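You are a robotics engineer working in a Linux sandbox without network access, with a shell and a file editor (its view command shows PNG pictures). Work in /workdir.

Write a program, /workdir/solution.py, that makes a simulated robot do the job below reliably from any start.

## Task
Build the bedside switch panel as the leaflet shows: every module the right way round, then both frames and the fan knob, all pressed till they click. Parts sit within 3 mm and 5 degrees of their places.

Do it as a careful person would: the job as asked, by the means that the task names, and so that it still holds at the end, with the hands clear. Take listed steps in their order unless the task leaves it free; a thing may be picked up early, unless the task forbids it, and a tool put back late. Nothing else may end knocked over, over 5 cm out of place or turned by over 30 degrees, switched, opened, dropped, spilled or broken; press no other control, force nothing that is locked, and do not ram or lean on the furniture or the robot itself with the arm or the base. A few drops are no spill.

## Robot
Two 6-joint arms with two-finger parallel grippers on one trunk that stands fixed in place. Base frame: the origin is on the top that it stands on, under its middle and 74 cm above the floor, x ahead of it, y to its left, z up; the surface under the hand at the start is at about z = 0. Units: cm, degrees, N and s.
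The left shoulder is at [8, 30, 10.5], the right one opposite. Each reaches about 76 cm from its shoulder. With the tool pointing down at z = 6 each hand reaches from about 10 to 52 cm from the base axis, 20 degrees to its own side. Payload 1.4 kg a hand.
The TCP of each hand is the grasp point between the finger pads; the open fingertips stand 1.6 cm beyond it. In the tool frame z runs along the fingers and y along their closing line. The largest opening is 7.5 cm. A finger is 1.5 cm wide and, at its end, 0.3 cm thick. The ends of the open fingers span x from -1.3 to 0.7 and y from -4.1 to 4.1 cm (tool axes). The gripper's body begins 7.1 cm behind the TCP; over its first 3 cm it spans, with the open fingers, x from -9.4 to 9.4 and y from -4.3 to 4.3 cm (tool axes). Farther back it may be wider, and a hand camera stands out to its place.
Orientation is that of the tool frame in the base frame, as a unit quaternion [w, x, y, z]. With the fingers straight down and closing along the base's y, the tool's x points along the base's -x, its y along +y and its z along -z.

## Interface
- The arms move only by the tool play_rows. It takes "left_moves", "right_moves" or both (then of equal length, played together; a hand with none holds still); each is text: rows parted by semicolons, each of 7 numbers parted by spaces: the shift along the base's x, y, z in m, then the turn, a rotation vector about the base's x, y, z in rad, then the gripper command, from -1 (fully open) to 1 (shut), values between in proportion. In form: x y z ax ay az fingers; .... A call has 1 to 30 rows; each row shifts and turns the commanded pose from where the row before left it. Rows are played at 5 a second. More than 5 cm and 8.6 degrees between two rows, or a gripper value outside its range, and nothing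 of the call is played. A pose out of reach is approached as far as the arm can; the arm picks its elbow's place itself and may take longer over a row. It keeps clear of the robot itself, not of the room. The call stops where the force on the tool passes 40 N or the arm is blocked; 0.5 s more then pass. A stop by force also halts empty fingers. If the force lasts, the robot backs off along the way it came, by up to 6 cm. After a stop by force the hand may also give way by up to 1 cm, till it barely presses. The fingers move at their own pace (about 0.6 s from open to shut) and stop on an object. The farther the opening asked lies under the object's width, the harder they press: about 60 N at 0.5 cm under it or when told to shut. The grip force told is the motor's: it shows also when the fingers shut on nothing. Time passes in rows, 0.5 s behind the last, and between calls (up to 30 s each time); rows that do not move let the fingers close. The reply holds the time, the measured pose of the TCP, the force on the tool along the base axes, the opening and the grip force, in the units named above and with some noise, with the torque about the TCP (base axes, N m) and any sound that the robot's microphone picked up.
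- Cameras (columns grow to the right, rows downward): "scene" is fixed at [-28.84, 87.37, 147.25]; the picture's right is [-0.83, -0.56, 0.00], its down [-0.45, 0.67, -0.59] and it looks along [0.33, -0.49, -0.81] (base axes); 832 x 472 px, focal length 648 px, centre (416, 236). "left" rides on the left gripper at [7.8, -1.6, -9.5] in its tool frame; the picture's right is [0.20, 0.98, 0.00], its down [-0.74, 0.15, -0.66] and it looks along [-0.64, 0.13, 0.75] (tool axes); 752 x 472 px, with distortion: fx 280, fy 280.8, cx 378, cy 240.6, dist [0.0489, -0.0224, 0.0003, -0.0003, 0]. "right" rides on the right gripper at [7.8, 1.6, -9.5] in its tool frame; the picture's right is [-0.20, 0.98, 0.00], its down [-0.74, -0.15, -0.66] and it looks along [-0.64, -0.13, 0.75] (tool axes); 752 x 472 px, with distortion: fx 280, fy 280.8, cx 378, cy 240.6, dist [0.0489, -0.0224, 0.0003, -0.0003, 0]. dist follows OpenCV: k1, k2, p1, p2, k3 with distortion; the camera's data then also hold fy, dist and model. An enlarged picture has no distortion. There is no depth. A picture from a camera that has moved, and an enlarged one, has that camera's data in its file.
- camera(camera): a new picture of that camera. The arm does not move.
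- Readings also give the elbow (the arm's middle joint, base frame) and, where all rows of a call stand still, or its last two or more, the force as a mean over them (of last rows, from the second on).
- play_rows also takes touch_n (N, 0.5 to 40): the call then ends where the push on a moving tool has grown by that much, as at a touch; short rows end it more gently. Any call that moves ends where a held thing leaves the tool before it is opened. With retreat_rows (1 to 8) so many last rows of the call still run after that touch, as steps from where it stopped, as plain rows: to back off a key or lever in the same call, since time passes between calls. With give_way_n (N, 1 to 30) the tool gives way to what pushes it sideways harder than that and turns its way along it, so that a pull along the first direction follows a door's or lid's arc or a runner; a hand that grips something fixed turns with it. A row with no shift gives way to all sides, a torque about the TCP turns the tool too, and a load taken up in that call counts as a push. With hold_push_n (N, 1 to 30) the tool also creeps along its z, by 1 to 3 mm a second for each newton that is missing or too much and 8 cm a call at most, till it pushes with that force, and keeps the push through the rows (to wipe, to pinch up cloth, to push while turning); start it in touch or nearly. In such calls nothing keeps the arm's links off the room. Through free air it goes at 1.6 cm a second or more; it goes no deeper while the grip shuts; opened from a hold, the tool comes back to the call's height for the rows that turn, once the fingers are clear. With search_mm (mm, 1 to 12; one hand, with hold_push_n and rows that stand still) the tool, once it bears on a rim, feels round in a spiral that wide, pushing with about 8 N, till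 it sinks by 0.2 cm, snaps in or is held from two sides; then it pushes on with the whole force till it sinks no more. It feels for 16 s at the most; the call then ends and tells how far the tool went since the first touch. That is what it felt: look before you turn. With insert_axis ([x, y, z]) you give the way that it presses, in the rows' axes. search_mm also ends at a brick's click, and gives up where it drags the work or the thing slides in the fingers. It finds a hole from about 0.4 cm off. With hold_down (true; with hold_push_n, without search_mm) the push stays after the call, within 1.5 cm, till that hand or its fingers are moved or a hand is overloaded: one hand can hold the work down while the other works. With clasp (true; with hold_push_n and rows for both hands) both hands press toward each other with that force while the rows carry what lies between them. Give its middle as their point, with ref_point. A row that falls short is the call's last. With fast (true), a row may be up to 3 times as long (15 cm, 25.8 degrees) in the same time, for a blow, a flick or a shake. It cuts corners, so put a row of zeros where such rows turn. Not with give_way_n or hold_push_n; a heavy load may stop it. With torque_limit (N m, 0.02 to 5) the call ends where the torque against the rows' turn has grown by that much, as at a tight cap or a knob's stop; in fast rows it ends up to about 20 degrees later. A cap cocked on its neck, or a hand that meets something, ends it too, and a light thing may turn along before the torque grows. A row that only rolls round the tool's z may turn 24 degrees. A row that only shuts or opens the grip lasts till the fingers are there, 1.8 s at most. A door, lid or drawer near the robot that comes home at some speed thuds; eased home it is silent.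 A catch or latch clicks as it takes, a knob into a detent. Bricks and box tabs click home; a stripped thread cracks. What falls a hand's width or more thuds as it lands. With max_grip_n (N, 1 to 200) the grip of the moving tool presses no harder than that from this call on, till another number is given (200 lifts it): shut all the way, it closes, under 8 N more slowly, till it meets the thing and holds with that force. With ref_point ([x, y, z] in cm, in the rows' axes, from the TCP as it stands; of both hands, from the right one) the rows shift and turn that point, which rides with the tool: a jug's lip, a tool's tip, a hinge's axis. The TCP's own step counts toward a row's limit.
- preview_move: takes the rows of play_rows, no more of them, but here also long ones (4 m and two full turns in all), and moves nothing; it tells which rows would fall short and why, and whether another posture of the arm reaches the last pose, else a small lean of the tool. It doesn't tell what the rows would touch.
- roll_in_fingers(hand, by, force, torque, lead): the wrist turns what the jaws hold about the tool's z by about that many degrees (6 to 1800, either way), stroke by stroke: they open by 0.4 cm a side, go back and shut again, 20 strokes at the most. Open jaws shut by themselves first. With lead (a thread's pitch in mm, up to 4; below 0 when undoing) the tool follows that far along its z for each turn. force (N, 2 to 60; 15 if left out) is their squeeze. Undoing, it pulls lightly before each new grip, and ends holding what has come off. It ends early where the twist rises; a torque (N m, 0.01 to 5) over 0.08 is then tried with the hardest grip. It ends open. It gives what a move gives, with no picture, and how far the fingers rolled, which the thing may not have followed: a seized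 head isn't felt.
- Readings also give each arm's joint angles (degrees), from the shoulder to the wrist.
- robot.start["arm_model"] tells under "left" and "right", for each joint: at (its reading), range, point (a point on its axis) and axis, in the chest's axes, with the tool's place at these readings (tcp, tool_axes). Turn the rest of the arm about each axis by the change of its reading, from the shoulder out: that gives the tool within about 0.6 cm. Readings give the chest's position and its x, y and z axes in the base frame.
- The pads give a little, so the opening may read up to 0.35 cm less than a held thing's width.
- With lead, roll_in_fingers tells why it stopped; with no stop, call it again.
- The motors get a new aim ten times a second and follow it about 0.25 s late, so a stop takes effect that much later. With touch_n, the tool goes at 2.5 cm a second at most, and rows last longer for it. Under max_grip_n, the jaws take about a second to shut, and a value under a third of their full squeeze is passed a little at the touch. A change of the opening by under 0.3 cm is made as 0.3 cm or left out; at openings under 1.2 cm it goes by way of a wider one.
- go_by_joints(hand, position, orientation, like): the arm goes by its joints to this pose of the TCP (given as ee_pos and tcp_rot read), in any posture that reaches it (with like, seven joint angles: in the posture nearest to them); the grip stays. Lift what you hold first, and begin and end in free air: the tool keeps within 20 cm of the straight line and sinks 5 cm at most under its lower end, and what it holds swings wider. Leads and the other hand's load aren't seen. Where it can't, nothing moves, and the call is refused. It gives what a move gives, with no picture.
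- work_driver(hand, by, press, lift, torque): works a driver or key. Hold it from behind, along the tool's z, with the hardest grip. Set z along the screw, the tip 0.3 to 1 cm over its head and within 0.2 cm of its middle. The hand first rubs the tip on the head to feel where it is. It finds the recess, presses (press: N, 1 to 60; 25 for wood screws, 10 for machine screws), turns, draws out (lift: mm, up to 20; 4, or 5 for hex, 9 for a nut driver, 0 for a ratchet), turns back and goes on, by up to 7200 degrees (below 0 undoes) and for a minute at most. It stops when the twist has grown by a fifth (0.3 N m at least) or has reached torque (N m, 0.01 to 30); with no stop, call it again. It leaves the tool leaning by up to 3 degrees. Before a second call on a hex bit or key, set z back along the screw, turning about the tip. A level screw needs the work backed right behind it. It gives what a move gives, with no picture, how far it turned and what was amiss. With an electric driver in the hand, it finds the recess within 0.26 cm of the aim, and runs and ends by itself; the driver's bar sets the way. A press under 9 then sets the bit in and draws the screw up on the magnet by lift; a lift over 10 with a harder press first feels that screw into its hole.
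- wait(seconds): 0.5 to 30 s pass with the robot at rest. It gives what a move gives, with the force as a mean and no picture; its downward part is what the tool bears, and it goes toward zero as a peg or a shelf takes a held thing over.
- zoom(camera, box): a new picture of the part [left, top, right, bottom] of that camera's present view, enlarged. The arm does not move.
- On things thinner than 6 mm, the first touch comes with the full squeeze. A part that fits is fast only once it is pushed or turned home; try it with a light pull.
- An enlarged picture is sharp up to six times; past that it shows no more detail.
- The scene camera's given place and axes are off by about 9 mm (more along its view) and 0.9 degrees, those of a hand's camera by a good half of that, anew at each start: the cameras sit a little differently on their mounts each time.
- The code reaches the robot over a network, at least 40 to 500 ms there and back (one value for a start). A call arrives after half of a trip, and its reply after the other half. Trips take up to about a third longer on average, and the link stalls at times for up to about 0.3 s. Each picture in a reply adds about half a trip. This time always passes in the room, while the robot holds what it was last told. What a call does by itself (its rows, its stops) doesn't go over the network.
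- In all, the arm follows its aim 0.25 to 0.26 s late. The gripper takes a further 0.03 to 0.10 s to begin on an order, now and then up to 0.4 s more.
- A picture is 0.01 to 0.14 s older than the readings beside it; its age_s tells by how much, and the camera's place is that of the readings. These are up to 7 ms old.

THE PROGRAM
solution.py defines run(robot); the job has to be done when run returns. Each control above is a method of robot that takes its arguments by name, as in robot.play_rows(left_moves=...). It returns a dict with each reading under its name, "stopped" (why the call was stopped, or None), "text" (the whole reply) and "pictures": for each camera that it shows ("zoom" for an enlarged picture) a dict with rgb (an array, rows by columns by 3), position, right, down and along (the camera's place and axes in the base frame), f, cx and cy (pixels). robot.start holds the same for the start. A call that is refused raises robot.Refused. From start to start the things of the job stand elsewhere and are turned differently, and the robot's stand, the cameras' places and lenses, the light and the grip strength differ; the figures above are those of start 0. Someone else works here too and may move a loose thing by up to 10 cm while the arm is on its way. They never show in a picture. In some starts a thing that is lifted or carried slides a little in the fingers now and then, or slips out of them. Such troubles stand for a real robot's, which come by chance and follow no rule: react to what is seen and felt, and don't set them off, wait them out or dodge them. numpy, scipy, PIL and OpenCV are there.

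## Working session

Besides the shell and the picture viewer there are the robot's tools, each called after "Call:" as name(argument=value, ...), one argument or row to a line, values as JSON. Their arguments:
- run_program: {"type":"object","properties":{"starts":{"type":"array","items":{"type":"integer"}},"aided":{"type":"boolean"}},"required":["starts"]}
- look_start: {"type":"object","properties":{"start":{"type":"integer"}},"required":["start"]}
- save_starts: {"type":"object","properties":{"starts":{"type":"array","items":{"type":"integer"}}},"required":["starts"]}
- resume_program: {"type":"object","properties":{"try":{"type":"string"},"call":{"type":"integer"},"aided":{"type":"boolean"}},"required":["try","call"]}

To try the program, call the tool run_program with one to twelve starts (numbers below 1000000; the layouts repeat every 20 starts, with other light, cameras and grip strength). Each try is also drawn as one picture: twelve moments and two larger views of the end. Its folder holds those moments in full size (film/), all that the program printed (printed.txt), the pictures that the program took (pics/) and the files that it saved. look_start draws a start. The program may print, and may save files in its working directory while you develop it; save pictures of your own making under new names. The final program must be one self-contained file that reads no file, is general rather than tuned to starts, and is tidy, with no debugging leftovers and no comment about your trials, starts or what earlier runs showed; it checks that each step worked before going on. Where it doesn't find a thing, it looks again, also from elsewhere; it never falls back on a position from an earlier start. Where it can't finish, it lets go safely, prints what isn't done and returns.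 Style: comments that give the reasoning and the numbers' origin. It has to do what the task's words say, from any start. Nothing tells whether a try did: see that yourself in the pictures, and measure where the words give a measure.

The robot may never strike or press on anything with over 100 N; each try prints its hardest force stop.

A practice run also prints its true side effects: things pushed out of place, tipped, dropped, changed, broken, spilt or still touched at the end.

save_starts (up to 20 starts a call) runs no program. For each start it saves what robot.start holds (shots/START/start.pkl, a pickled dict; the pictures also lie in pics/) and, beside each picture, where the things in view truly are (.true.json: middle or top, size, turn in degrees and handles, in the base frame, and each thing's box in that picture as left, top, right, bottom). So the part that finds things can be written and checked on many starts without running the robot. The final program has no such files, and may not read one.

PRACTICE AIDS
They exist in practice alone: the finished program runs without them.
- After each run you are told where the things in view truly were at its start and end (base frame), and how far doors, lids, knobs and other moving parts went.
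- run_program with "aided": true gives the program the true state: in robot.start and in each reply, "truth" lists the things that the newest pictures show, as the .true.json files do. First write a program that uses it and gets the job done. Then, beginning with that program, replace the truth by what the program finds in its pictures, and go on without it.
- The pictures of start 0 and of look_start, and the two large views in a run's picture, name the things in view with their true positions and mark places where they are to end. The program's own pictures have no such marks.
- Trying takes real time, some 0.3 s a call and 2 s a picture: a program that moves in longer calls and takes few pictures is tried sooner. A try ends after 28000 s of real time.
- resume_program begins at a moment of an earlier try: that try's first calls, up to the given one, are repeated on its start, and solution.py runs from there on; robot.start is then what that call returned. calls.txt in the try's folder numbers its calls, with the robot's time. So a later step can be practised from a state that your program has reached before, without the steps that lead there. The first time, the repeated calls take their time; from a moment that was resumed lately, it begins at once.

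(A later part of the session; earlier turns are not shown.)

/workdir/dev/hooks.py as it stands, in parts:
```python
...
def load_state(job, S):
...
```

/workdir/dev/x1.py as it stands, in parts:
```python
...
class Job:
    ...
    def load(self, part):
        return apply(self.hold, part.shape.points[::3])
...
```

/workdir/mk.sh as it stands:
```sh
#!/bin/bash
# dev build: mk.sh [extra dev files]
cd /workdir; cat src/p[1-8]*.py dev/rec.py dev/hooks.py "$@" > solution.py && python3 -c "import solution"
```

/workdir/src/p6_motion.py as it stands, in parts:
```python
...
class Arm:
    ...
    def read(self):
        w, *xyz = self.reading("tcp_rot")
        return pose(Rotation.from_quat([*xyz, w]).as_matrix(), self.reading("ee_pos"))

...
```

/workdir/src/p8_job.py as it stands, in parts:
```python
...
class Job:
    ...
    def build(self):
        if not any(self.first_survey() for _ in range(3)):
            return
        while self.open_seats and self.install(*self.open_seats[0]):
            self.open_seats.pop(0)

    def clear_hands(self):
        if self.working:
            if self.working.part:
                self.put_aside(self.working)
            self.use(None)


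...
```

```bash
cd /workdir && cat src/p3*.py src/p4*.py
```

```text
# ---------------------------------------------------------------- fitting shapes to pictures

class Thing:
    """A shape at a pose in the base frame."""

    def __init__(self, shape, T, kind=None):
        self.shape, self.T, self.kind = shape, T, kind
        self.sure = False  # of which way its mark points

    @property
    def middle(self):
        return apply(self.T, self.shape.middle[None])[0]


class View:
    """A picture with the camera's pose (T) and a mask of what the fingers leave in sight."""

    def __init__(self, picture, hand, opening):
        self.hand, self.opening, self.rgb = hand, opening, picture["rgb"]
        self.image = self.rgb.astype(np.float32) + 12  # the 12 levels damp the grain in ratios
        self.focal = np.array([picture["f"], picture.get("fy", picture["f"])])
        self.centre = np.array([picture["cx"], picture["cy"]]) - 0.5
        self.distortion = picture.get("dist", (0.0, 0.0))[:2]
        axes = np.stack([picture["right"], picture["down"], picture["along"]], 1)
        self.T = self.told = pose(Rotation.from_matrix(axes).as_matrix(), picture["position"])
        self.white = np.ones(3, np.float32)
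        self.clear = np.pad(np.ones(np.subtract(self.rgb.shape[:2], 6), np.uint8), 3)

    def mask_fingers(self, seat):
        self.T = seat
        tips, roots = both_fingers(FINGER_OUTLINE[2:7], self.opening), both_fingers(FINGER_ROOT, self.opening)
        pieces = tips + [np.r_[tip[[0, -1]], root] for tip, root in zip(tips, roots)]
        for piece in pieces + [np.concatenate(roots)[1::2]]:
            hull = cv2.convexHull(self.project(piece).astype(np.int32))
            cv2.fillPoly(self.clear, [hull], 0)
            cv2.polylines(self.clear, [hull], True, 0, 9)

    def project(self, points):
        local = (points - self.T[:3, 3]) @ self.T[:3, :3]
        ray = local[..., :2] / np.maximum(local[..., 2:], 0.1)
        square = np.minimum((ray ** 2).sum(-1, keepdims=True), 3.0)  # the picture's corner is at 2.5
        return ray * (1 + self.distortion[0] * square + self.distortion[1] * square ** 2) * self.focal + self.centre

    def sample(self, pixels, image=None, border=cv2.BORDER_REPLICATE):
        grid = pixels.astype(np.float32).reshape(len(pixels), -1, 2)
        image = self.image if image is None else image
        return cv2.remap(image, grid, None, cv2.INTER_LINEAR, borderMode=border).reshape(*pixels.shape[:-1], -1)

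    def shows(self, points, things):
        """Which points are in the picture and hidden neither by the fingers nor by the things."""
        shown = self.sample(self.project(points), self.clear, cv2.BORDER_CONSTANT)[:, 0] > 0
        for thing in things:
            back = inv(thing.T)
            local = apply(back, points)
            ray = apply(back, self.T[None, :3, 3]) - local + 1e-9
            # Boxes are shrunk a little, so that they don't hide their own edges.
            ends = (thing.shape.boxes[:, :, None] + np.array([0.03, -0.03])[:, None, None] - local) / ray
            enters, leaves = ends.min(1).max(-1), ends.max(1).min(-1)
            shown &= ~((leaves > np.maximum(enters, 0)) & (enters < 1)).any(0)
        return shown


def edges_in_sight(view, thing, others):
    shape = thing.shape
    to_eye = apply(inv(thing.T), view.T[None, :3, 3]) - shape.points
    facing = (shape.normals * to_eye[:, None]).sum(-1) > 0
    index = np.flatnonzero(np.where(shape.rounded, facing[:, 0] != facing[:, 1], facing.any(1)))
    if len(index) == 0:
        return index
    return index[view.shows(apply(thing.T, shape.points[index]), [thing, *others])]


def probe(view, thing, index, reach):
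    """Looks across each edge point, `reach` cm either way, for the three strongest steps in colour.

    Gives their offsets in pixels, their strengths, how the point moves across its edge with each
    of the pose's six numbers, and the pixels per cm there.
    """
    points, along = thing.shape.points[index], thing.shape.along[index]
    moves = [np.broadcast_to(axis, points.shape) for axis in np.eye(3)]
    moves += [np.radians(np.cross(axis, points)) for axis in np.eye(3)] + [along]
    pixels = view.project(apply(thing.T, points))
    flow = (view.project(apply(thing.T, points + 1e-3 * np.array(moves))) - pixels) / 1e-3
    tangent = flow[6] / (np.linalg.norm(flow[6], axis=1, keepdims=True) + 1e-9)
    normal = tangent[:, ::-1] * [-1, 1]
    slopes = (flow[:6] * normal).sum(-1).T
    scale = np.linalg.norm(slopes[:, :3], axis=1)
    half = int(np.clip(reach * np.median(scale), 2, 40)) + 2
    steps = np.arange(-half, half + 1.0)
    spread = np.linspace(-0.4, 0.4, 5)[:, None, None] * thing.shape.spacing * flow[6]
    profile = view.sample((pixels + spread)[:, :, None] + steps[:, None] * normal[:, None]).mean(0)
    light = profile ** 2  # about the light itself, in which a lens blurs both sides of a step alike
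    contrast = np.linalg.norm(light[:, 2:] - light[:, :-2], axis=-1)
    before, here, after = contrast[:, :-2], contrast[:, 1:-1], contrast[:, 2:]
    peak = (here >= before) & (here > after)
    offsets = steps[2:-2] + 0.5 * peak * (before - after) / np.minimum(before - 2 * here + after, -1e-6)
    # As a ratio a step is as strong in shadow as in light; 0.25 in its logarithm stands well over the grain.
    ratio = (np.log(profile[:, 3:-1] / profile[:, 1:-3]) ** 2).sum(-1)
    strength = peak * ratio / (ratio + 0.25 ** 2)
    best = np.argsort(-strength, axis=1)[:, :3]
    return np.take_along_axis(offsets, best, 1), np.take_along_axis(strength, best, 1), slopes, scale


class Fit:
    """A pose found by `fit`: how well it matches (0 to 1), on how many points, how firmly."""

    def __init__(self, T, score=0.0, count=0, information=np.zeros((6, 6))):
        self.T, self.score, self.count, self.information = T, score, count, information


def fit(shape, T, views, others, reaches, slack):
    """Moves a shape from the pose T till its edges lie on the pictures' edges.

    Each round searches as far as the next of `reaches` (cm). `slack` is how far the pose is
    expected to be off, as a covariance of its six numbers.
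    """
    thing, stiffness = Thing(shape, T), inv(slack)
    for reach in reaches:
        sights = [(view, edges_in_sight(view, thing, others)) for view in views]
        found = [probe(view, thing, index, reach) for view, index in sights if len(index) > 3]
        if not found:
            return Fit(T)
        offsets, strength, slopes, scale = (np.concatenate(part) for part in zip(*found))
        strayed, x = gap(T, thing.T), np.zeros(6)
        for part in (0.5, 0.35, 0.25):
            width = np.maximum(part * reach * scale, 0.6)[:, None]
            pull = strength * np.exp(-0.5 * ((offsets - (slopes @ x)[:, None]) / width) ** 2)
            total = pull.sum(1) + 1e-9
            aim = (pull * offsets).sum(1) / total
            weighted = slopes.T * (total / (total + 0.3) / width[:, 0] ** 2)
            information = weighted @ slopes
            x = np.linalg.solve(information + stiffness, weighted @ aim - stiffness @ strayed)
        thing.T = thing.T @ nudge(x)
    width = np.maximum(0.06 * scale, 0.8)[:, None]
    match = (strength * np.exp(-0.5 * ((offsets - (slopes @ x)[:, None]) / width) ** 2)).max(1)
    return Fit(thing.T, match.mean(), len(match), information)


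def slack_of(T, along, up, tilt, turn):
    """The covariance for a thing that lies on a level face: cm along and up, degrees of tilt and turn."""
    axes = np.kron(np.eye(2), T[:3, :3])
    return axes.T @ np.diag(np.square([along, along, up, tilt, tilt, turn])) @ axes


def plan_view(views, area, z, cell, feature):
    """A feature of the pictures, laid on the plane at height z and averaged over the views."""
    xs, ys = (np.arange(low, high, cell) for low, high in zip(*area))
    points = np.stack([*np.meshgrid(xs, ys, indexing="ij"), np.full((len(xs), len(ys)), z)], -1).astype(np.float32)
    field, total = 0.0, 0.0
    for view in views:
        pixels, ray = view.project(points), view.T[:3, 3] - points
        # A view counts by how finely it shows the cell: in full from about 20 cm, looking down.
        weight = np.minimum(1, 20 * ray[..., Z] / (ray ** 2).sum(-1))
        weight *= cv2.erode(view.sample(pixels, view.clear, cv2.BORDER_CONSTANT), np.ones((3, 3)))
        field = field + weight * feature(np.log(view.sample(pixels) / view.white))
        total = total + weight
    return field / (total + 0.15)


def edginess(plan):
    """Each cell's edge as a complex number of twice its direction's angle, so that both signs of a
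    step add up over the views, while grain, moving shadows and edges at other heights cancel out."""
    plan = cv2.GaussianBlur(plan, (0, 0), 0.6)
    slope = np.gradient(plan, axis=0) + 1j * np.gradient(plan, axis=1)
    return -(slope ** 2).sum(-1) / ((np.abs(slope) ** 2).sum(-1) + 0.1 ** 2)


def woodiness(plan):
    """Over 0 on the boards, whose red is more than 1.5 times their blue."""
    return np.clip((plan[..., 0] - plan[..., 2] - 0.4) / 0.15, -0.7, 1)


def best_matches(field, area, cell, points, directions, yaws, count):
    """The level poses at which a pattern of points best matches a field; with `directions`, of edges."""
    size = [fft.next_fast_len(n + int(np.abs(points[:, :2]).max() * 1.5 / cell)) for n in field.shape]
    spectrum = fft.fft2(field.astype(np.complex64), size)
    scores = []
    for yaw in yaws:
        pattern = np.zeros(size, np.complex64)
        cells = np.round(apply(spin(Z, yaw), points)[:, :2] / cell).astype(int)
        np.add.at(pattern, tuple(cells.T), 1 if directions is None else np.exp(2j * np.radians(directions + yaw)))
        scores.append(fft.ifft2(spectrum * np.conj(fft.fft2(pattern))).real[:field.shape[0], :field.shape[1]])
    scores = np.array(scores)
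    peaks = np.argwhere(scores == ndimage.maximum_filter(scores, (3, 7, 7), mode="wrap"))
    peaks = peaks[np.argsort(-scores[tuple(peaks.T)])[:count]]
    return [shift(area[0][X] + i * cell, area[0][Y] + j * cell) @ spin(Z, yaws[k]) for k, i, j in peaks]


def search(shape, rest, views, area, yaws, cell, count):
    """The likeliest poses of a shape that lies as in `rest`, by the edges of its top."""
    points, along = apply(rest, shape.points), shape.along @ rest[:3, :3].T
    top = (np.abs(along[:, Z]) < 0.2) & (points[:, Z] > points[:, Z].max() - 0.5)
    field = ndimage.gaussian_filter(plan_view(views, area, points[top, Z].mean(), cell, edginess), 1.0)
    return [T @ rest for T in best_matches(field, area, cell, points[top], heading(along[top]), yaws, count)]


# ---------------------------------------------------------------- where the hands truly are

class Calibration:
    """What parts an arm's readings from the truth: an offset and a sag in each joint, the place of
    the arm's root, and the camera's seat on the hand."""

    # Spreads of the offsets (degrees), the sag (degrees per N m), the root (cm) and of the turn that
    # the fingers leave open in the seat (degrees). The robot's description has the hand up to 6 degrees
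    # off but only some millimetres, so the large offsets are in the wrist.
    SPREAD = np.array([0.7, 0.6, 0.6, 3.0, 1.5, 3.0] + [0.1, 0.1, 0.3] + [0.3, 0.3, 0.5] + [0.3] * 3)

    def __init__(self, hand, start, told_seat):
        self.hand, self.start, self.told_seat, self.finger_seat = hand, start, told_seat, told_seat
        self.white = None
        self.set_errors(np.zeros(len(self.SPREAD)))

    def set_errors(self, errors):
        self.errors, self.seat = errors, nudge(np.r_[0, 0, 0, errors[12:]]) @ self.finger_seat
        # The root is counted from where it would leave the hand's first position true.
        q = inverse(self.hand, self.start)
        self.root = shift(*(self.start - forward(self.hand, q + self.bend(q)))[:3, 3] + errors[9:12])

    def find_seat(self, views):
        """Finds the camera's seat from where the open fingers stand in its pictures."""
        for view in views:
            view.T = self.told_seat
        guesses = [shift(x, y, z) for x, y, z in itertools.product((-0.4, 0.4), repeat=3)]
        slack = np.diag(np.square([0.6] * 3 + [0.001] * 3))
        found = max((fit(OPEN_FINGERS, T, views[:3], [], (0.8, 0.5, 0.3), slack) for T in guesses),
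                    key=lambda found: found.score)
        found = fit(OPEN_FINGERS, found.T, views, [], (0.3, 0.2, 0.15), slack)
        self.finger_seat = inv(found.T) @ self.told_seat
        self.set_errors(self.errors)
        return found.score

    def find_white(self, views):
        """Takes the table's colour, the bulk of the bright pixels, as this camera's white."""
        pixels = np.concatenate([view.image[::8, ::8].reshape(-1, 3) for view in views])
        blue = pixels[:, 2]
        self.white = np.median(pixels[(blue > np.percentile(blue, 75)) & (blue < np.percentile(blue, 97))], axis=0)

    def bend(self, q):
        return self.errors[:6] + np.r_[0, self.errors[6:9], 0, 0] * weight_torques(self.hand, q)

    def true(self, read):
        """The true pose of the tool for a pose that is read."""
        q = inverse(self.hand, read)
        return self.root @ forward(self.hand, q + self.bend(q))

    def joints(self, T):
        """The joint angles that are read when the tool truly is at T."""
        q = inverse(self.hand, inv(self.root) @ T)
        return q - self.bend(q)

    def rough_joints(self, T):
        """The same without the sag: good to half a degree, and quick for many poses."""
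        return inverse(self.hand, inv(self.root) @ T) - self.errors[:6]

    def camera(self, told):
        """The true pose of the camera for a pose that a picture tells."""
        return self.true(told @ inv(self.told_seat)) @ self.seat

    def prepare(self, view):
        view.mask_fingers(self.seat)
        view.T, view.white = self.camera(view.told), self.white


class Sighting:
    """A landmark as one view shows it: its pose from the camera, and a weight for that pose."""

    def __init__(self, view, landmark, found):
        self.view, self.landmark, self.seen = view, landmark, inv(view.T) @ found.T
        # Play in the joints leaves each view about 0.05 cm and 0.15 degrees off on its own.
        lever = np.eye(6)
        lever[:3, 3:] = np.radians(np.cross(np.eye(3), inv(self.seen)[:3, 3]))
        play = lever @ np.diag(np.square([0.05] * 3 + [0.15] * 3)) @ lever.T
        values, vectors = np.linalg.eigh(inv(inv(found.information + 1e-6 * np.eye(6)) + play))
        self.weight = np.sqrt(np.abs(values))[:, None] * vectors.T


def adjust(calibrations, sightings):
    """Finds the arms' errors and the landmarks' places on the table that best explain all sightings.

    Gives each sighting's misfit, in units of its own spread.
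    """
    landmarks = list(dict.fromkeys(sighting.landmark for sighting in sightings))
    places, size = [landmark.T for landmark in landmarks], len(Calibration.SPREAD)
    told = np.array([sighting.view.told for sighting in sightings])
    seen = np.array([sighting.seen for sighting in sightings])
    weights = np.array([sighting.weight for sighting in sightings])
    hands = np.array([sighting.view.hand for sighting in sightings])

    def misfits(x):
        cameras = told.copy()
        for calibration, errors in zip(calibrations, x[:2 * size].reshape(2, size)):
            calibration.set_errors(errors * Calibration.SPREAD)
            mine = hands == calibration.hand
            cameras[mine] = calibration.camera(told[mine])
        for landmark, place, (ahead, left, turn) in zip(landmarks, places, x[2 * size:].reshape(-1, 3)):
            landmark.T = place @ shift(ahead, left) @ spin(Z, turn)
        gaps = gap(cameras @ seen, np.array([sighting.landmark.T for sighting in sightings]))
        return (weights @ gaps[..., None])[..., 0]

    def residuals(x):
        errors = misfits(x)
        # A sighting that is far off is a wrong one, and is given ever less say.
        errors /= (1 + (errors ** 2).sum(1, keepdims=True) / 16) ** 0.25
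        return np.r_[errors.ravel(), x[:2 * size], x[2 * size:] / 10]

    start = np.concatenate([c.errors / Calibration.SPREAD for c in calibrations] + [np.zeros(3 * len(landmarks))])
    return np.linalg.norm(misfits(least_squares(residuals, start, ftol=1e-4).x), axis=1)


def level(T, z):
    """The pose T laid flat at height z."""
    return shift(*T[:2, 3], z) @ spin(Z, heading(T[:3, X]))


def best_fit(shape, poses, views, others, reaches, spreads):
    fits = [fit(shape, T, views, others, reaches, slack_of(T, *spreads)) for T in poses]
    return max(fits, key=lambda found: found.score * min(1, found.count / 60))


def find_panel(view, hints):
    """The empty panel in one view whose camera may still be 2 cm and 6 degrees off."""
    reaches, spreads = (1.5, 1.0, 0.7, 0.5, 0.3, 0.2, 0.2), (2.0, 1.5, 5.0, 4.0)
    poses = search(PANEL, shift(z=PANEL_TOP), [view], ((10, -25), (50, 25)), np.arange(0, 360, 4.0), 0.25, 10)
    best = best_fit(PANEL, poses + hints, [view], [], reaches, spreads)
    # The slots repeat, so a fit can lock a pitch off, or half a turn.
    for _ in range(2):
        poses = [best.T @ spin(Z, turn) @ shift(step * PITCH, rise)
                 for turn in (0, 180) for step, rise in ((0, 0), (-1, 0), (1, 0), (0, -0.7), (0, 0.7))]
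        best = max(best, best_fit(PANEL, poses, [view], [], reaches, spreads), key=lambda found: found.score)
    return best


def near(views, point, distance=40.0):
    return [view for view in views if np.linalg.norm(view.T[:3, 3] - point) < distance]


def find_board(views, hand, panel):
    """The board on one hand's side: roughly by its wood, then by its edges."""
    area = ((8, 0), (58, 52)) if hand == "left" else ((8, -52), (58, 0))
    mine = [view for view in views if view.hand == hand]
    wood = plan_view(mine, area, BOARD_TOP, 0.4, woodiness)
    inside = np.mgrid[-10.9:11:0.2, -12.9:13:0.2, 0:1].reshape(3, -1).T
    flat = best_matches(wood, area, 0.4, inside, None, np.arange(-180, 0, 3.0), 1)[0]
    poses = [flat @ shift(x, y, BOARD_TOP) for x in (-0.6, 0, 0.6) for y in (-0.6, 0, 0.6)]
    found = best_fit(BOARD, poses, mine, [panel], (0.8, 0.5, 0.3, 0.3), (1.0, 0.05, 0.1, 2.0))
    return Thing(BOARD, level(found.T, BOARD_TOP), "board")


def calibrate(calibrations, views):
    """Calibrates both arms on the panel and the boards. Gives these, or None if the views disagree."""
    def settle(sightings):
        misfits = adjust(list(calibrations.values()), sightings)
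        for view in views:
            view.T = calibrations[view.hand].camera(view.told)
        return misfits

    def sight(landmarks, reaches, spreads):
        fits = [(view, mark, fit(mark.shape, mark.T, [view], [other for other in landmarks if other is not mark],
                                 reaches, slack_of(mark.T, *spreads)))
                for mark in landmarks for view in near(views, mark.middle)]
        return [Sighting(view, mark, found) for view, mark, found in fits
                if found.count > 45 and found.score > (0.65 if mark.shape is PANEL else 0.45)]

    for hand, calibration in calibrations.items():
        mine = [view for view in views if view.hand == hand]
        calibration.find_seat(mine)
        calibration.find_white(mine)
        for view in mine:
            calibration.prepare(view)
    # Views of the panel are tried till each hand has one that leaves no doubt.
    first = {}
    for view in sorted(views, key=lambda view: np.hypot(*(view.T[:2, 3] - (15, 0)))):
        if view.hand not in first:
            found = find_panel(view, [found.T for _, found in first.values()])
            if found.score > 0.75 and found.count > 170:
                first[view.hand] = view, found
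    if len(first) < 2:
        return None
    panel = Thing(PANEL, level(first["left"][1].T, PANEL_TOP), "panel")
    settle([Sighting(view, panel, found) for view, found in first.values()])
    settle(sight([panel], (0.8, 0.6, 0.4, 0.3, 0.2), (0.7, 0.5, 1.5, 1.5)))
    landmarks = [panel] + [find_board(views, hand, panel) for hand in SIDE]
    settle(sight(landmarks, (0.5, 0.3, 0.2), (0.3, 0.2, 0.7, 0.7)))
    sightings = sight(landmarks, (0.3, 0.2), (0.2, 0.15, 0.5, 0.5))
    misfits = settle(sightings)
    agreed = [s.view.hand for s, misfit in zip(sightings, misfits) if s.landmark is panel and misfit < 6]
    calibrate.info = misfits, agreed
    return landmarks if min(agreed.count(hand) for hand in SIDE) >= 3 else None
```

```bash
cd /workdir && cat src/p5*.py tmp/show.py tmp/L.py; ./mk.sh
```

```text
# ---------------------------------------------------------------- finding the parts

class Kind:
    """A kind of part: its shape, the colour of its cap and the marks on its face.

    A colour is three logarithms against the table's white: brightness, red over blue, and green
    over these two. A mark is x, y, width, length, and how much lighter it is than the face.
    """

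    def __init__(self, shape, colour, marks=(), turns=(0, 180)):
        self.shape, self.colour, self.marks, self.turns = shape, np.array(colour), marks, turns


# Colours and marks are measured in close pictures of the parts.
SWITCH_MARKS = [(0, 1.43, 1.25, 0.56, 1.0), (0, -0.9, 1.5, 0.55, 0.3)]
QUARTERS = (0, 90, 180, 270)
KINDS = {
    "lamp": Kind(SINGLE, (-1.9, 0.1, 0.05), SWITCH_MARKS),
    "privacy": Kind(SINGLE, (-1.1, 1.6, -0.45), SWITCH_MARKS),
    "service": Kind(SINGLE, (-1.0, -0.65, 0.9), SWITCH_MARKS),
    "charger": Kind(SINGLE, (-0.7, -1.35, 0.05), [(0, 1.44, 1.55, 0.7, -1.0), (0, 0.32, 1.55, 0.7, -1.0),
                                                  (0, -1.2, 1.2, 0.55, 0.4)]),
    "blank": Kind(SINGLE, (0.0, 0.0, 0.0)),
    "socket": Kind(SOCKET, (-0.08, 0.23, 0.07), [(0, 1.12, 0.7, 0.7, -1.0), (-1.06, -1.0, 0.53, 0.53, -1.0),
                                                 (1.06, -1.0, 0.53, 0.53, -1.0)], QUARTERS),
    "regulator": Kind(REGULATOR, (-0.5, -0.1, 0.0), [(0, 1.9, 2.65, 0.42, 1.0)], QUARTERS),
    "frame": Kind(FRAME, (-2.0, 0.3, 0.08)),
    "knob": Kind(KNOB, (0.0, 0.0, 0.0), turns=range(0, 360, 15)),
}
BODY_COLOUR = np.array([-0.85, -0.13, 0.0])


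def lay(shape, turn):
    """The pose in which a shape, turned so, lies on the plane z = 0 with its middle over the origin."""
    return shift(*-apply(turn, shape.middle[None])[0, :2], -apply(turn, shape.corners)[:, Z].min()) @ turn


def ways_to_lie(shape, fallen):
    """The turns in which a shape lies still, but for half turns about its own z."""
    if shape is FRAME:
        return [np.eye(4)]
    if shape is KNOB:
        return [np.eye(4)] + [spin(Y, 90)] * fallen
    on_side = [spin(Y, LYING)] * (fallen or shape is SINGLE)
    return [np.eye(4)] + on_side + [spin(X, ON_END), spin(Y, 180)] * fallen


def colour_on_top(thing, corners, views, others):
    """The colour of the face of one of a thing's boxes that looks up, or None if no view shows it."""
    axis = np.abs(thing.T[Z, :3]).argmax()
    ranges = [np.linspace(low + 0.25, high - 0.25, 5) for low, high in corners.T]
    ranges[axis] = corners[int(thing.T[Z, axis] > 0), axis]
    points = apply(thing.T, np.stack(np.meshgrid(*ranges), -1).reshape(-1, 3))
    samples = np.concatenate([(view.sample(view.project(points)) / view.white)[view.shows(points, [thing, *others])]
                              for view in views])
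    if len(samples) < 8:
        return None
    red, green, blue = np.log(samples).T
    return np.median([(red + green + blue) / 3, red - blue, green - (red + blue) / 2], axis=1)


def colour_misfit(seen, colour):
    """How far a colour is from the expected one, in units of its spread.

    A face in shadow is lit by the boards alone: up to a unit darker, and yellower with that.
    """
    if seen is None:
        return 0.0
    shade = np.clip(colour[0] - seen[0], 0, 1.2)
    spread = np.array([0.3, 0.1, 0.05]) + np.abs(colour) * [0.05, 0.2, 0.15] + 0.08 * (colour[0] < -1.5)
    return np.linalg.norm([*(seen - colour - shade * np.array([-1, 0.3, 0.08])) / spread, shade])


def read_mark(part, views, others):
    """Turns a part's pose so that its mark points along y, and notes whether that is sure."""
    kind = KINDS[part.kind]
    if not kind.marks:
        part.sure = True
        return
    half = part.shape.boxes[0, 1, :2] - 0.1
    face = np.stack([*np.meshgrid(*(np.linspace(-h, h, int(h / 0.05)) for h in half)), np.zeros((half[::-1] / 0.05).astype(int))], -1)
    evidence = np.zeros(len(kind.turns))
    for view in views:
        eye = apply(inv(part.T), view.T[None, :3, 3])[0]
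        detail = view.focal[0] * eye[Z] / (eye @ eye)  # pixels per cm on the face, where it is foreshortened most
        points = apply(part.T, face.reshape(-1, 3))
        shown = view.shows(points, [part, *others]).reshape(face.shape[:2]).astype(float)
        if detail < 3 or shown.mean() < 0.6:
            continue

        def local(values):
            """Without what changes slowly, as shadows do."""
            around = ndimage.gaussian_filter(values * shown, 5) / (ndimage.gaussian_filter(shown, 5) + 1e-6)
            return (values - around) * shown

        seen = local(np.log(view.sample(view.project(points))).mean(-1).reshape(shown.shape))
        for k, turn in enumerate(kind.turns):
            x, y, _ = np.moveaxis(apply(spin(Z, -turn), face), -1, 0)
            marks = local(sum(light * ((abs(x - mx) < width / 2) & (abs(y - my) < length / 2))
                              for mx, my, width, length, light in kind.marks))
            evidence[k] += min(1, detail / 10) * (seen * marks).sum() / (np.linalg.norm(seen) * np.linalg.norm(marks) + 1e-6)
    second, best = np.argsort(evidence)[-2:]
    lead = evidence[best] - evidence[second]
    if lead > (0.3 if part.sure else 0.05):
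        part.T, part.sure = part.T @ spin(Z, kind.turns[best]), lead > 0.3


def floor_at(points, bases):
    """The height of the table, or of the board or panel on it, under each point."""
    height = np.zeros(len(points))
    for base in bases:
        inside = (np.abs(apply(inv(base.T), points)[:, :2]) < base.shape.boxes[0, 1, :2]).all(1)
        height = np.maximum(height, inside * base.T[Z, 3])
    return height


def refit(shape, T, views, others, bases, reaches, along, turn):
    """Fits a loose part that lies about at T: flat on its floor, or else leaning over that floor's edge."""
    points = apply(T, shape.points)
    floors = floor_at(points, bases)
    found = fit(shape, T, views, others, reaches, slack_of(T, along, 0.1, 0.4, turn))
    if np.ptp(floors) > 0:
        middle = points.mean(0)
        base = max(bases, key=lambda base: floor_at(points, [base]).mean())
        out = apply(inv(base.T), middle[None])[0, :2] / base.shape.boxes[0, 1, :2]
        axis = np.abs(out).argmax()
        edge = np.cross(UP, base.T[:3, axis] * np.sign(out[axis]))
        # A part of 2 to 3 cm on a step of 0.8 cm leans by up to some 35 degrees.
        for lean in (0, 10, 20, 30):
            leaning = shift(*middle) @ nudge(np.r_[0, 0, 0, lean * edge]) @ shift(*-middle) @ T
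            points = apply(leaning, shape.points)
            leaning = shift(z=(floor_at(points, bases) - points[:, Z]).max()) @ leaning
            other = fit(shape, leaning, views, others, (reaches[0], *reaches), slack_of(leaning, along + 0.2, 0.3, 6, turn + 3))
            if other.score > found.score + 0.03:
                found = other
    return found


def overlap(a, b):
    """Whether two things would lie in each other."""
    def within(inner, outer):
        points = apply(inv(outer.T) @ inner.T, 0.8 * inner.shape.points + 0.2 * inner.shape.middle)
        if inner.shape is FRAME:
            points = apply(inv(outer.T) @ inner.T, inner.shape.points)
        return ((points > outer.shape.boxes[:, :1]) & (points < outer.shape.boxes[:, 1:])).all(-1).any()

    distance = np.linalg.norm(a.middle - b.middle)
    return distance < a.shape.radius + b.shape.radius and (distance < 1.5 or within(a, b) or within(b, a))


def colour_misfits(thing, names, views, others):
    """How badly a thing's colours go with each of the named kinds."""
    cap, body = thing.shape.boxes[0], thing.shape.boxes[1]
    module = thing.shape not in (FRAME, KNOB)
    grey = colour_misfit(colour_on_top(thing, body, views, others), BODY_COLOUR) if module and thing.T[Z, Z] < 0.7 else 0.0
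    seen = colour_on_top(thing, cap, views, others)
    return np.hypot([3.0 if seen is None else colour_misfit(seen, KINDS[name].colour) for name in names], grey)


def agreement(thing, views, others):
    """How well a thing's edges show, each view being allowed the millimetre that it may be off."""
    slack = np.diag(np.square([0.1] * 3 + [0.5] * 3))
    fits = [fit(thing.shape, thing.T, [view], others, (0.25,), slack) for view in views]
    return sum(found.score * found.count for found in fits) / (sum(found.count for found in fits) + 20)


def find_parts(views, area, wanted, known, bases, fallen):
    """Finds as many as it can of the wanted kinds of part (a list) in an area, clear of the known things.

    With `fallen` it also tries the ways and places in which only a part that fell would lie.
    """
    options = []
    for shape in (FRAME, SOCKET, SINGLE, KNOB):
        names = sorted({name for name in wanted if np.array_equal(KINDS[name].shape.boxes[0], shape.boxes[0])})
        floors = [REST_TOP] * (shape is FRAME) + [0, BOARD_TOP] * (fallen or shape is not FRAME) + [PANEL_TOP] * fallen
        for turn, floor in itertools.product(ways_to_lie(shape, fallen) if names else (), floors):
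            span = 360 if abs(turn[Z, Z]) < 0.5 else {SOCKET: 90, KNOB: 1}.get(shape, 180)
            yaws = np.arange(0, span, 15 / shape.radius)  # steps that move its corners by a quarter of a cm
            tries = 6 + 3 * sum(map(wanted.count, names))
            for T in search(shape, shift(z=floor) @ lay(shape, turn), views, area, yaws, 0.15, 150):
                thing = Thing(shape, T)
                close = near(views, thing.middle, 36)
                if (not close or floor not in (REST_TOP, *floor_at(apply(T, shape.corners), bases))
                        or any(overlap(thing, other) for other in known)
                        or colour_misfits(thing, names, close, known).min() > 7):
                    continue
                thing.T = refit(shape, T, close, known, bases, (0.5, 0.3, 0.2), 0.3, 4).T
                score = agreement(thing, close, known)
                options += [(score - 0.04 * misfit, Thing(KINDS[name].shape, thing.T, name))
                            for name, misfit in zip(names, colour_misfits(thing, names, close, known))]
                tries -= 1
                if not tries:
                    break
    parts, wanted = [], list(wanted)
    for merit, part in sorted(options, key=lambda option: -option[0]):
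        # Parts reach 0.45 to 0.75; grain, shadows and other things' edges about 0.25.
        if merit > 0.3 and part.kind in wanted and not any(overlap(part, other) for other in parts):
            wanted.remove(part.kind)
            part.merit = merit
            parts.append(part)
    for part in parts:
        read_mark(part, near(views, part.middle, 36), [other for other in parts + known if other is not part])
    return parts
exec(open('/workdir/tmp/L.py').read())
SH={'socket':SOCKET,'regulator':REGULATOR,'frame':FRAME,'knob':KNOB,'panel':PANEL}
def logview(e):
    pic=list(e['reply']['pictures'].values())[0];h=e['kw']['camera']
    v=View(pic,h,e['read'][h+'_grip_width']);v.T=e.get('view',v.T);return v
if __name__=='__main__':
    D=pickle.load(open(f'/workdir/runs/{sys.argv[1]}/log.pkl','rb'));ims=[]
    for e in D['log']:
        if e['n'] in map(int,sys.argv[3:]):
            v=logview(e);im=draw(v,[Thing(SH.get(k,SINGLE),T) for k,T in e.get('things',[])] if sys.argv[2]=='1' else [])
            cv2.putText(im,str(e['n']),(5,20),0,.7,(255,255,0),2);ims.append(im)
    if len(ims)%2: ims.append(0*ims[0])
    cv2.imwrite('/workdir/tmp/a.png',np.concatenate([np.concatenate(ims[i:i+2],1) for i in range(0,len(ims),2)])[...,::-1])
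import glob,pickle,time,sys,os
for _f in sorted(glob.glob('/workdir/src/p[0-9]*.py')): exec(compile(open(_f).read(),_f,'exec'))
sys.path.insert(0,'/workdir/tmp')
from sheet import sheet
np.set_printoptions(precision=2, suppress=True, linewidth=200)
def draw(view,things,im=None,col=(0,255,0),z=1,others=None):
    if im is None: im=cv2.resize((255*(view.rgb/255.)**0.7).astype('u1'),None,fx=z,fy=z,interpolation=cv2.INTER_CUBIC)
    for t in things:
        i=edges_in_sight(view,t,[o for o in (things if others is None else others) if o is not t])
        for p in (view.project(apply(t.T,t.shape.points[i]))+.5)*z: cv2.circle(im,(int(p[0]),int(p[1])),1,col,-1)
    return im
STARTS=(0,1,3,7,9,10,13,14,15,16,17,18)
def load(s,run='010'): return pickle.load(open(f'/workdir/runs/{run}_start{s}/log.pkl','rb'))
def read_pose(r,h):
    q=r[h+'_tcp_rot'];return pose(Rotation.from_quat([*q[1:],q[0]]).as_matrix(),r[h+'_ee_pos'])
def mkviews(L,tags=('survey',)):
    V=[]
    for e in L:
        if e['tag'] in tags:
            v=View(e['pic'],e['cam'],e['read'][e['cam']+'_grip_width']);v.truth=e['truth'];v.tag=e['tag'];v.read=e['read'];V.append(v)
    return V
def mkcal(L):
    return {h:Calibration(h,tool_pose((39.8,29.7*SIDE[h],11.5),0),inv(read_pose(e['read'],h))@View(e['pic'],h,0).told) for h in SIDE for e in [[e for e in L if e['cam']==h][0]]}
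def setup(s,tags=('survey',)):
    L=load(s);V=mkviews(L,tags);C,M=pickle.load(open('/workdir/tmp/cal.pkl','rb'))[s]
    cal=mkcal(L)
    for h in SIDE: cal[h].finger_seat=C[h][0];cal[h].set_errors(C[h][1])
    for h in SIDE: cal[h].find_white([v for v in mkviews(L) if v.hand==h])
    for v in V: v.white=cal[v.hand].white;v.mask_fingers(cal[v.hand].seat);v.T=cal[v.hand].camera(v.told)
    return V,cal,[Thing(sh,T,k) for sh,T,k in zip((PANEL,BOARD,BOARD),M,('panel','board','board'))]
def use(n): exec(open(f'/workdir/tmp/{n}.py').read().split('\nif __name__')[0],globals())
```

```bash
cd /workdir && cat > dev/resume.py <<'EOF'

def _run(R):
    name, n = open("/workdir/dev/resume.txt").read().split()
    D = pickle.load(open("/workdir/runs/%s/log.pkl" % name, "rb"))
    R.n = int(n); R.loud = True
    R.start = dict(R.start); now = dict(R.start); R.start["pictures"] = D["start"]["pictures"]
    job = Job(R); load_state(job, D["states"][int(n)])
    if "left_ee_pos" not in now: job.link.reading = [e for e in D["log"] if e["n"] == int(n)][0]["read"]
    job.first_survey = lambda: True
    job.build(); job.clear_hands(); print("open", [k for k, _ in job.open_seats])
EOF
./mk.sh
```

```text
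(no output)
```

Call:
run_program(
  starts=[0,2,4],
  aided=true,
)

```text
start 0: the program ran to its end; ended at 1185 s after 724 calls; force stops 0; side effects: none; picture: runs/013_start0/film.png
truly, at the start (base frame, cm): switch panel middle [32.8, 4.7, 2.1], turned -94.0 degrees; lamp switch middle [30.0, -31.3, 1.8], turned -161.0 degrees; lamp switch middle [33.1, 36.7, 1.8], turned -60.0 degrees; fan regulator middle [33.9, -22.6, 3.0], turned -90.0 degrees; privacy switch middle [25.0, 26.1, 1.8], turned -163.0 degrees; lamp switch middle [27.2, 21.6, 2.5], turned -90.0 degrees; charger module middle [25.8, 40.1, 1.7], turned 98.0 degrees; service switch middle [28.2, -22.4, 1.8], turned -73.0 degrees; blank module middle [34.1, 22.2, 1.8], turned -26.0 degrees; lamp switch middle [37.0, -12.1, 1.8], turned -159.0 degrees; socket module middle [34.5, 29.6, 2.5], turned -148.0 degrees; cover frame middle [44.7, 28.6, 2.1], turned -90.0 degrees; cover frame middle [43.4, -20.6, 2.1], turned -90.0 degrees; fan knob middle [27.8, -13.9, 1.7], turned 12.0 degrees; parts board middle [36.2, 28.6, 0.8], turned -90.0 degrees; parts board middle [34.9, -20.6, 0.8], turned -90.0 degrees
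truly, at the end (base frame, cm): switch panel middle [32.8, 4.8, 2.1], turned -94.0 degrees; lamp switch middle [36.7, -1.0, 3.7], turned -94.0 degrees; lamp switch middle [37.5, 10.1, 3.7], turned -94.0 degrees; fan regulator middle [37.1, 4.5, 4.2], turned -94.0 degrees; privacy switch middle [36.9, 1.2, 3.7], turned -94.0 degrees; lamp switch middle [37.3, 7.8, 3.7], turned -93.0 degrees; charger module middle [28.9, 10.6, 3.8], turned -94.0 degrees; service switch middle [28.8, 8.4, 3.7], turned -94.0 degrees; blank module middle [28.6, 6.2, 3.7], turned 86.0 degrees; lamp switch middle [28.5, 4.0, 3.7], turned -94.0 degrees; socket module middle [28.2, 0.7, 3.7], turned -94.0 degrees; cover frame middle [37.1, 4.5, 4.5], turned -94.0 degrees; cover frame middle [28.5, 5.1, 4.5], turned -94.0 degrees; fan knob middle [37.1, 4.5, 6.2], turned 39.0 degrees; parts board middle [36.2, 28.6, 0.8], turned -90.0 degrees; parts board middle [34.9, -20.6, 0.8], turned -90.0 degrees
47 -0.33]
  hand 0.88 178 [ 0.18  0.1   0.24 -0.09  0.92  0.31]
  panel 0.84 437 [ 0.11 -0.19  0.17 -0.29 -0.21 -0.23] [np.float64(0.7), np.float64(0.67)]
  off [ 0.04  0.    2.01 -0.02 -0.06  0.23] 
  off [-0.02  0.06  0.05  0.31  0.11 -0.08] 
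  off [ 0.14  0.06  0.09 -0.26  0.02 -0.09] 
  hand 0.88 178 [-0.07  0.05 -0.05 -0.01  0.14 -0.14]
  panel 0.85 433 [ 0.11 -0.13  0.16 -0.25 -0.12 -0.24] [np.float64(0.72), np.float64(0.67)]
  off [ 0.05  0.05  2.14 -0.4   0.07  0.15] 
  off [ 0.05  0.03  1.67  0.41 -0.24  0.33] 
  off [ 0.01 -0.02  0.03  0.01  0.   -0.  ] 
  off [-0.05  0.01  0.04 -0.48  0.15 -0.09] 
  hand 0.88 178 [ 0.06 -0.01  0.01 -0.    0.17  0.  ]
  panel 0.84 432 [-0.01  0.05  0.18 -0.24 -0.25  0.05] [np.float64(0.71), np.float64(0.67)]
  off [ 0.02 -0.01  2.08  0.51 -0.27 -0.04] 
  off [ 0.02  0.04 -0.   -0.07 -0.04  0.27] 
  off [ 0.13  0.04 -0.1  -0.07  0.12  0.28] 
  hand 0.88 178 [ 0.02 -0.02  0.01 -0.05  0.24  0.09]
  panel 0.84 433 [ 0.   -0.01  0.15 -0.17 -0.17 -0.09] [np.float64(0.71), np.float64(0.64)]
  off [-0.01  0.04  2.22  0.04 -0.13 -0.12] 
  off [-0.    0.03  0.07  0.04  0.04 -0.12] 
  off [ 0.05  0.09  0.07 -0.29  0.19 -0.2 ] 
  hand 0.87 177 [ 0.01 -0.02 -0.01  0.06  0.   -0.14]
  panel 0.84 432 [ 0.01 -0.04  0.16 -0.29 -0.14  0.  ] [np.float64(0.72), np.float64(0.67)]
  off [-0.05  0.1   2.1  -0.03 -0.1  -0.02] 
  off [ 0.04  0.02  1.83  0.06 -0.18 -0.02] 
  off [ 0.03 -0.    0.05 -0.27  0.14  0.14] 
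    #698 t1136 left_=1 p [28.57, 4.19, 5.65] F [0.7, 0.3, 18.6] w 5.7 59.7  heard: snap
  off [ 0.15  0.05 -0.06 -0.44  0.62  0.14] snap
STEP #701 t1140 knob (knob) left IN -5 -5 w2.8 sure [ 28.28 -14.07   1.58] [37.14  4.42  7.2 ] c0.4
  again 0.84 44 [-0.21  0.04  0.18  0.29 -0.16 -1.13]
  hand 0.92 26 [-0.01  0.12  0.02  0.36 -0.1   0.01]
  panel 0.85 324 [-0.2   0.21  0.05 -0.32 -0.02  0.26] [np.float64(0.74), np.float64(0.77)]
  off [-0.14 -0.08  1.78  0.02 -0.2  -0.2 ] 
  off [0.09 0.13 1.38 0.09 0.18 0.2 ] 
  off [ 0.1   0.03  1.34 -0.11 -0.09  0.12] 
  off [-0.09  0.07  0.76 -0.43 -0.25 -0.03] 
    #716 t1174 left_=5 hold_=10 searc=4 p [36.95, 4.1, 8.11] F [-0.2, -1.1, 0.6] w 2.62 59.8 row 5 (left): it sank and bears again, or is held from two s ince the first touch: [-0.06, 0.02, -0.83]
  off [-0.03  0.1  -0.21  0.37 -0.26 -0.21] 
    #721 t1179 left_=1 p [36.96, 4.17, 7.66] F [-2.5, 4.0, 14.9] w 2.62 60.2  heard: snap
  off [-0.15  0.2  -0.34 -0.35 -0.01 -0.04] snap
All modules, both frames and the knob clicked in.

start 2: the program ran to its end; ended at 120 s after 114 calls; force stops 0; side effects: none; picture: runs/013_start2/film.png
truly, at the start (base frame, cm): switch panel middle [36.1, -1.3, 2.1], turned -98.0 degrees; lamp switch middle [26.8, -33.0, 1.8], turned -123.0 degrees; lamp switch middle [33.9, 30.5, 2.5], turned -90.0 degrees; fan regulator middle [33.9, -27.5, 3.0], turned -90.0 degrees; privacy switch middle [24.0, 23.2, 1.8], turned 167.0 degrees; lamp switch middle [25.9, 16.5, 2.5], turned -90.0 degrees; charger module middle [23.5, 32.8, 1.8], turned -169.0 degrees; service switch middle [25.9, -25.5, 2.5], turned -90.0 degrees; blank module middle [30.6, 16.4, 1.8], turned -177.0 degrees; lamp switch middle [33.9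, -18.5, 2.5], turned -90.0 degrees; socket module middle [33.9, 23.2, 2.5], turned -90.0 degrees; cover frame middle [43.4, 23.5, 2.1], turned -90.0 degrees; cover frame middle [43.4, -25.5, 2.1], turned -90.0 degrees; fan knob middle [28.5, -17.7, 1.7], turned 9.0 degrees; parts board middle [34.9, -25.5, 0.8], turned -90.0 degrees; parts board middle [34.9, 23.5, 0.8], turned -90.0 degrees
truly, at the end (base frame, cm): switch panel middle [36.1, -1.3, 2.1], turned -98.0 degrees; lamp switch middle [26.8, -33.0, 1.8], turned -123.0 degrees; lamp switch middle [33.9, 30.5, 2.5], turned -90.0 degrees; fan regulator middle [33.9, -27.5, 3.0], turned -90.0 degrees; privacy switch middle [24.0, 23.2, 1.8], turned 167.0 degrees; lamp switch middle [25.9, 16.5, 2.5], turned -90.0 degrees; charger module middle [23.5, 32.8, 1.8], turned -169.0 degrees; service switch middle [25.9, -25.5, 2.5], turned -90.0 degrees; blank module middle [30.6, 16.4, 1.8], turned -177.0 degrees; lamp switch middle [33.9, -18.5, 2.5], turned -90.0 degrees; socket module middle [33.9, 23.2, 2.5], turned -90.0 degrees; cover frame middle [43.4, 23.5, 2.1], turned -90.0 degrees; cover frame middle [43.4, -25.5, 2.1], turned -90.0 degrees; fan knob middle [28.5, -17.7, 1.7], turned 9.0 degrees; parts board middle [34.9, -25.5, 0.8], turned -90.0 degrees; parts board middle [34.9, 23.5, 0.8], turned -90.0 degrees
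CALIB False 18 [2, 6] [3.23 3.05 2.79 2.31]
CALIB False 15 [1, 5] [7.16 7.12 4.44 3.34]
CALIB False 10 [1, 2] [3.9  3.49 3.33 3.05]
Not fitted: regulator, lamp, lamp, privacy, lamp, blank, service, charger, lamp, socket, frame, frame, knob

start 4: the program ran to its end; ended at 198 s after 172 calls; force stops 0; side effects: panel lamp is still touched; picture: runs/013_start4/film.png
truly, at the start (base frame, cm): switch panel middle [33.8, -2.2, 2.1], turned -94.0 degrees; lamp switch middle [33.7, 31.7, 2.5], turned -89.0 degrees; fan regulator middle [33.9, -27.5, 3.0], turned -90.0 degrees; privacy switch middle [25.8, 24.6, 2.5], turned -89.0 degrees; lamp switch middle [27.1, 16.7, 1.8], turned -156.0 degrees; charger module middle [25.7, 31.6, 2.5], turned -89.0 degrees; service switch middle [28.3, -29.7, 1.8], turned 71.0 degrees; blank module middle [33.9, 17.2, 2.5], turned -89.0 degrees; lamp switch middle [29.9, -18.9, 1.8], turned 178.0 degrees; socket module middle [33.8, 24.4, 2.5], turned -89.0 degrees; cover frame middle [43.3, 24.8, 2.1], turned -89.0 degrees; cover frame middle [43.4, -25.5, 2.1], turned -90.0 degrees; fan knob middle [25.9, -18.5, 1.7], turned -90.0 degrees; parts board middle [34.8, 24.7, 0.8], turned -89.0 degrees; parts board middle [34.9, -25.5, 0.8], turned -90.0 degrees; leaflet middle [60.9, 7.6, 13.3], turned -95.0 degrees
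truly, at the end (base frame, cm): switch panel middle [33.8, -2.2, 2.1], turned -94.0 degrees; lamp switch middle [23.4, -32.5, 13.6], turned 177.0 degrees; lamp switch middle [38.3, 0.8, 3.8], turned -94.0 degrees; fan regulator middle [38.1, -2.5, 4.2], turned -94.0 degrees; privacy switch middle [25.8, 24.6, 2.5], turned -89.0 degrees; lamp switch middle [27.1, 16.7, 1.8], turned -156.0 degrees; charger module middle [25.7, 31.6, 2.5], turned -89.0 degrees; service switch middle [28.3, -29.7, 1.8], turned 71.0 degrees; blank module middle [33.9, 17.2, 2.5], turned -89.0 degrees; lamp switch middle [29.9, -18.9, 1.8], turned 178.0 degrees; socket module middle [33.8, 24.4, 2.5], turned -89.0 degrees; cover frame middle [43.3, 24.8, 2.1], turned -89.0 degrees; cover frame middle [43.4, -25.5, 2.1], turned -90.0 degrees; fan knob middle [25.9, -18.5, 1.7], turned -90.0 degrees; parts board middle [34.9, -25.5, 0.8], turned -90.0 degrees; parts board middle [34.8, 24.7, 0.8], turned -89.0 degrees
is None or self.put_down(arm, step.place):
                       ~~~~~~~~~~~~~^^^^^^^^^^^^^^^^^
  File "solution.py", line 1494, in put_down
    self.survey_near(place[:3, 3])
    ~~~~~~~~~~~~~~~~^^^^^^^^^^^^^^
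  File "solution.py", line 1372, in survey_near
    self.survey([hand for hand in SIDE if point[Y] * SIDE[hand] > -10], fallen)
    ~~~~~~~~~~~^^^^^^^^^^^^^^^^^^^^^^^^^^^^^^^^^^^^^^^^^^^^^^^^^^^^^^^^^^^^^^^^
  File "solution.py", line 1355, in survey
    poses = search(PANEL, shift(z=PANEL_TOP), close, (self.panel.T[:2, 3] - 15, self.panel.T[:2, 3] + 15), yaws, 0.25, 8)
  File "solution.py", line 479, in search
    return [T @ rest for T in best_matches(field, area, cell, points[top], heading(along[top]), yaws, count)]
                              ~~~~~~~~~~~~^^^^^^^^^^^^^^^^^^^^^^^^^^^^^^^^^^^^^^^^^^^^^^^^^^^^^^^^^^^^^^^^^^
  File "solution.py", line 461, in best_matches
    spectrum = fft.fft2(field.astype(np.complex64), size)
    return fn(*args, **kwargs)
    return fftn(x, s, axes, norm, overwrite_x, workers, plan=plan)
    return _execute_nD('fftn', _pocketfft.fftn, x, s=s, axes=axes, norm=norm,
                       overwrite_x=overwrite_x, workers=workers, plan=plan)
    return pocketfft_func(x, s=s, axes=axes, norm=norm,
                          overwrite_x=overwrite_x, workers=workers, plan=plan)
    shape, axes = _init_nd_shape_and_axes(tmp, s, axes)
                  ~~~~~~~~~~~~~~~~~~~~~~~^^^^^^^^^^^^^^
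    raise ValueError("axes exceeds dimensionality of input")
ValueError: axes exceeds dimensionality of input
```

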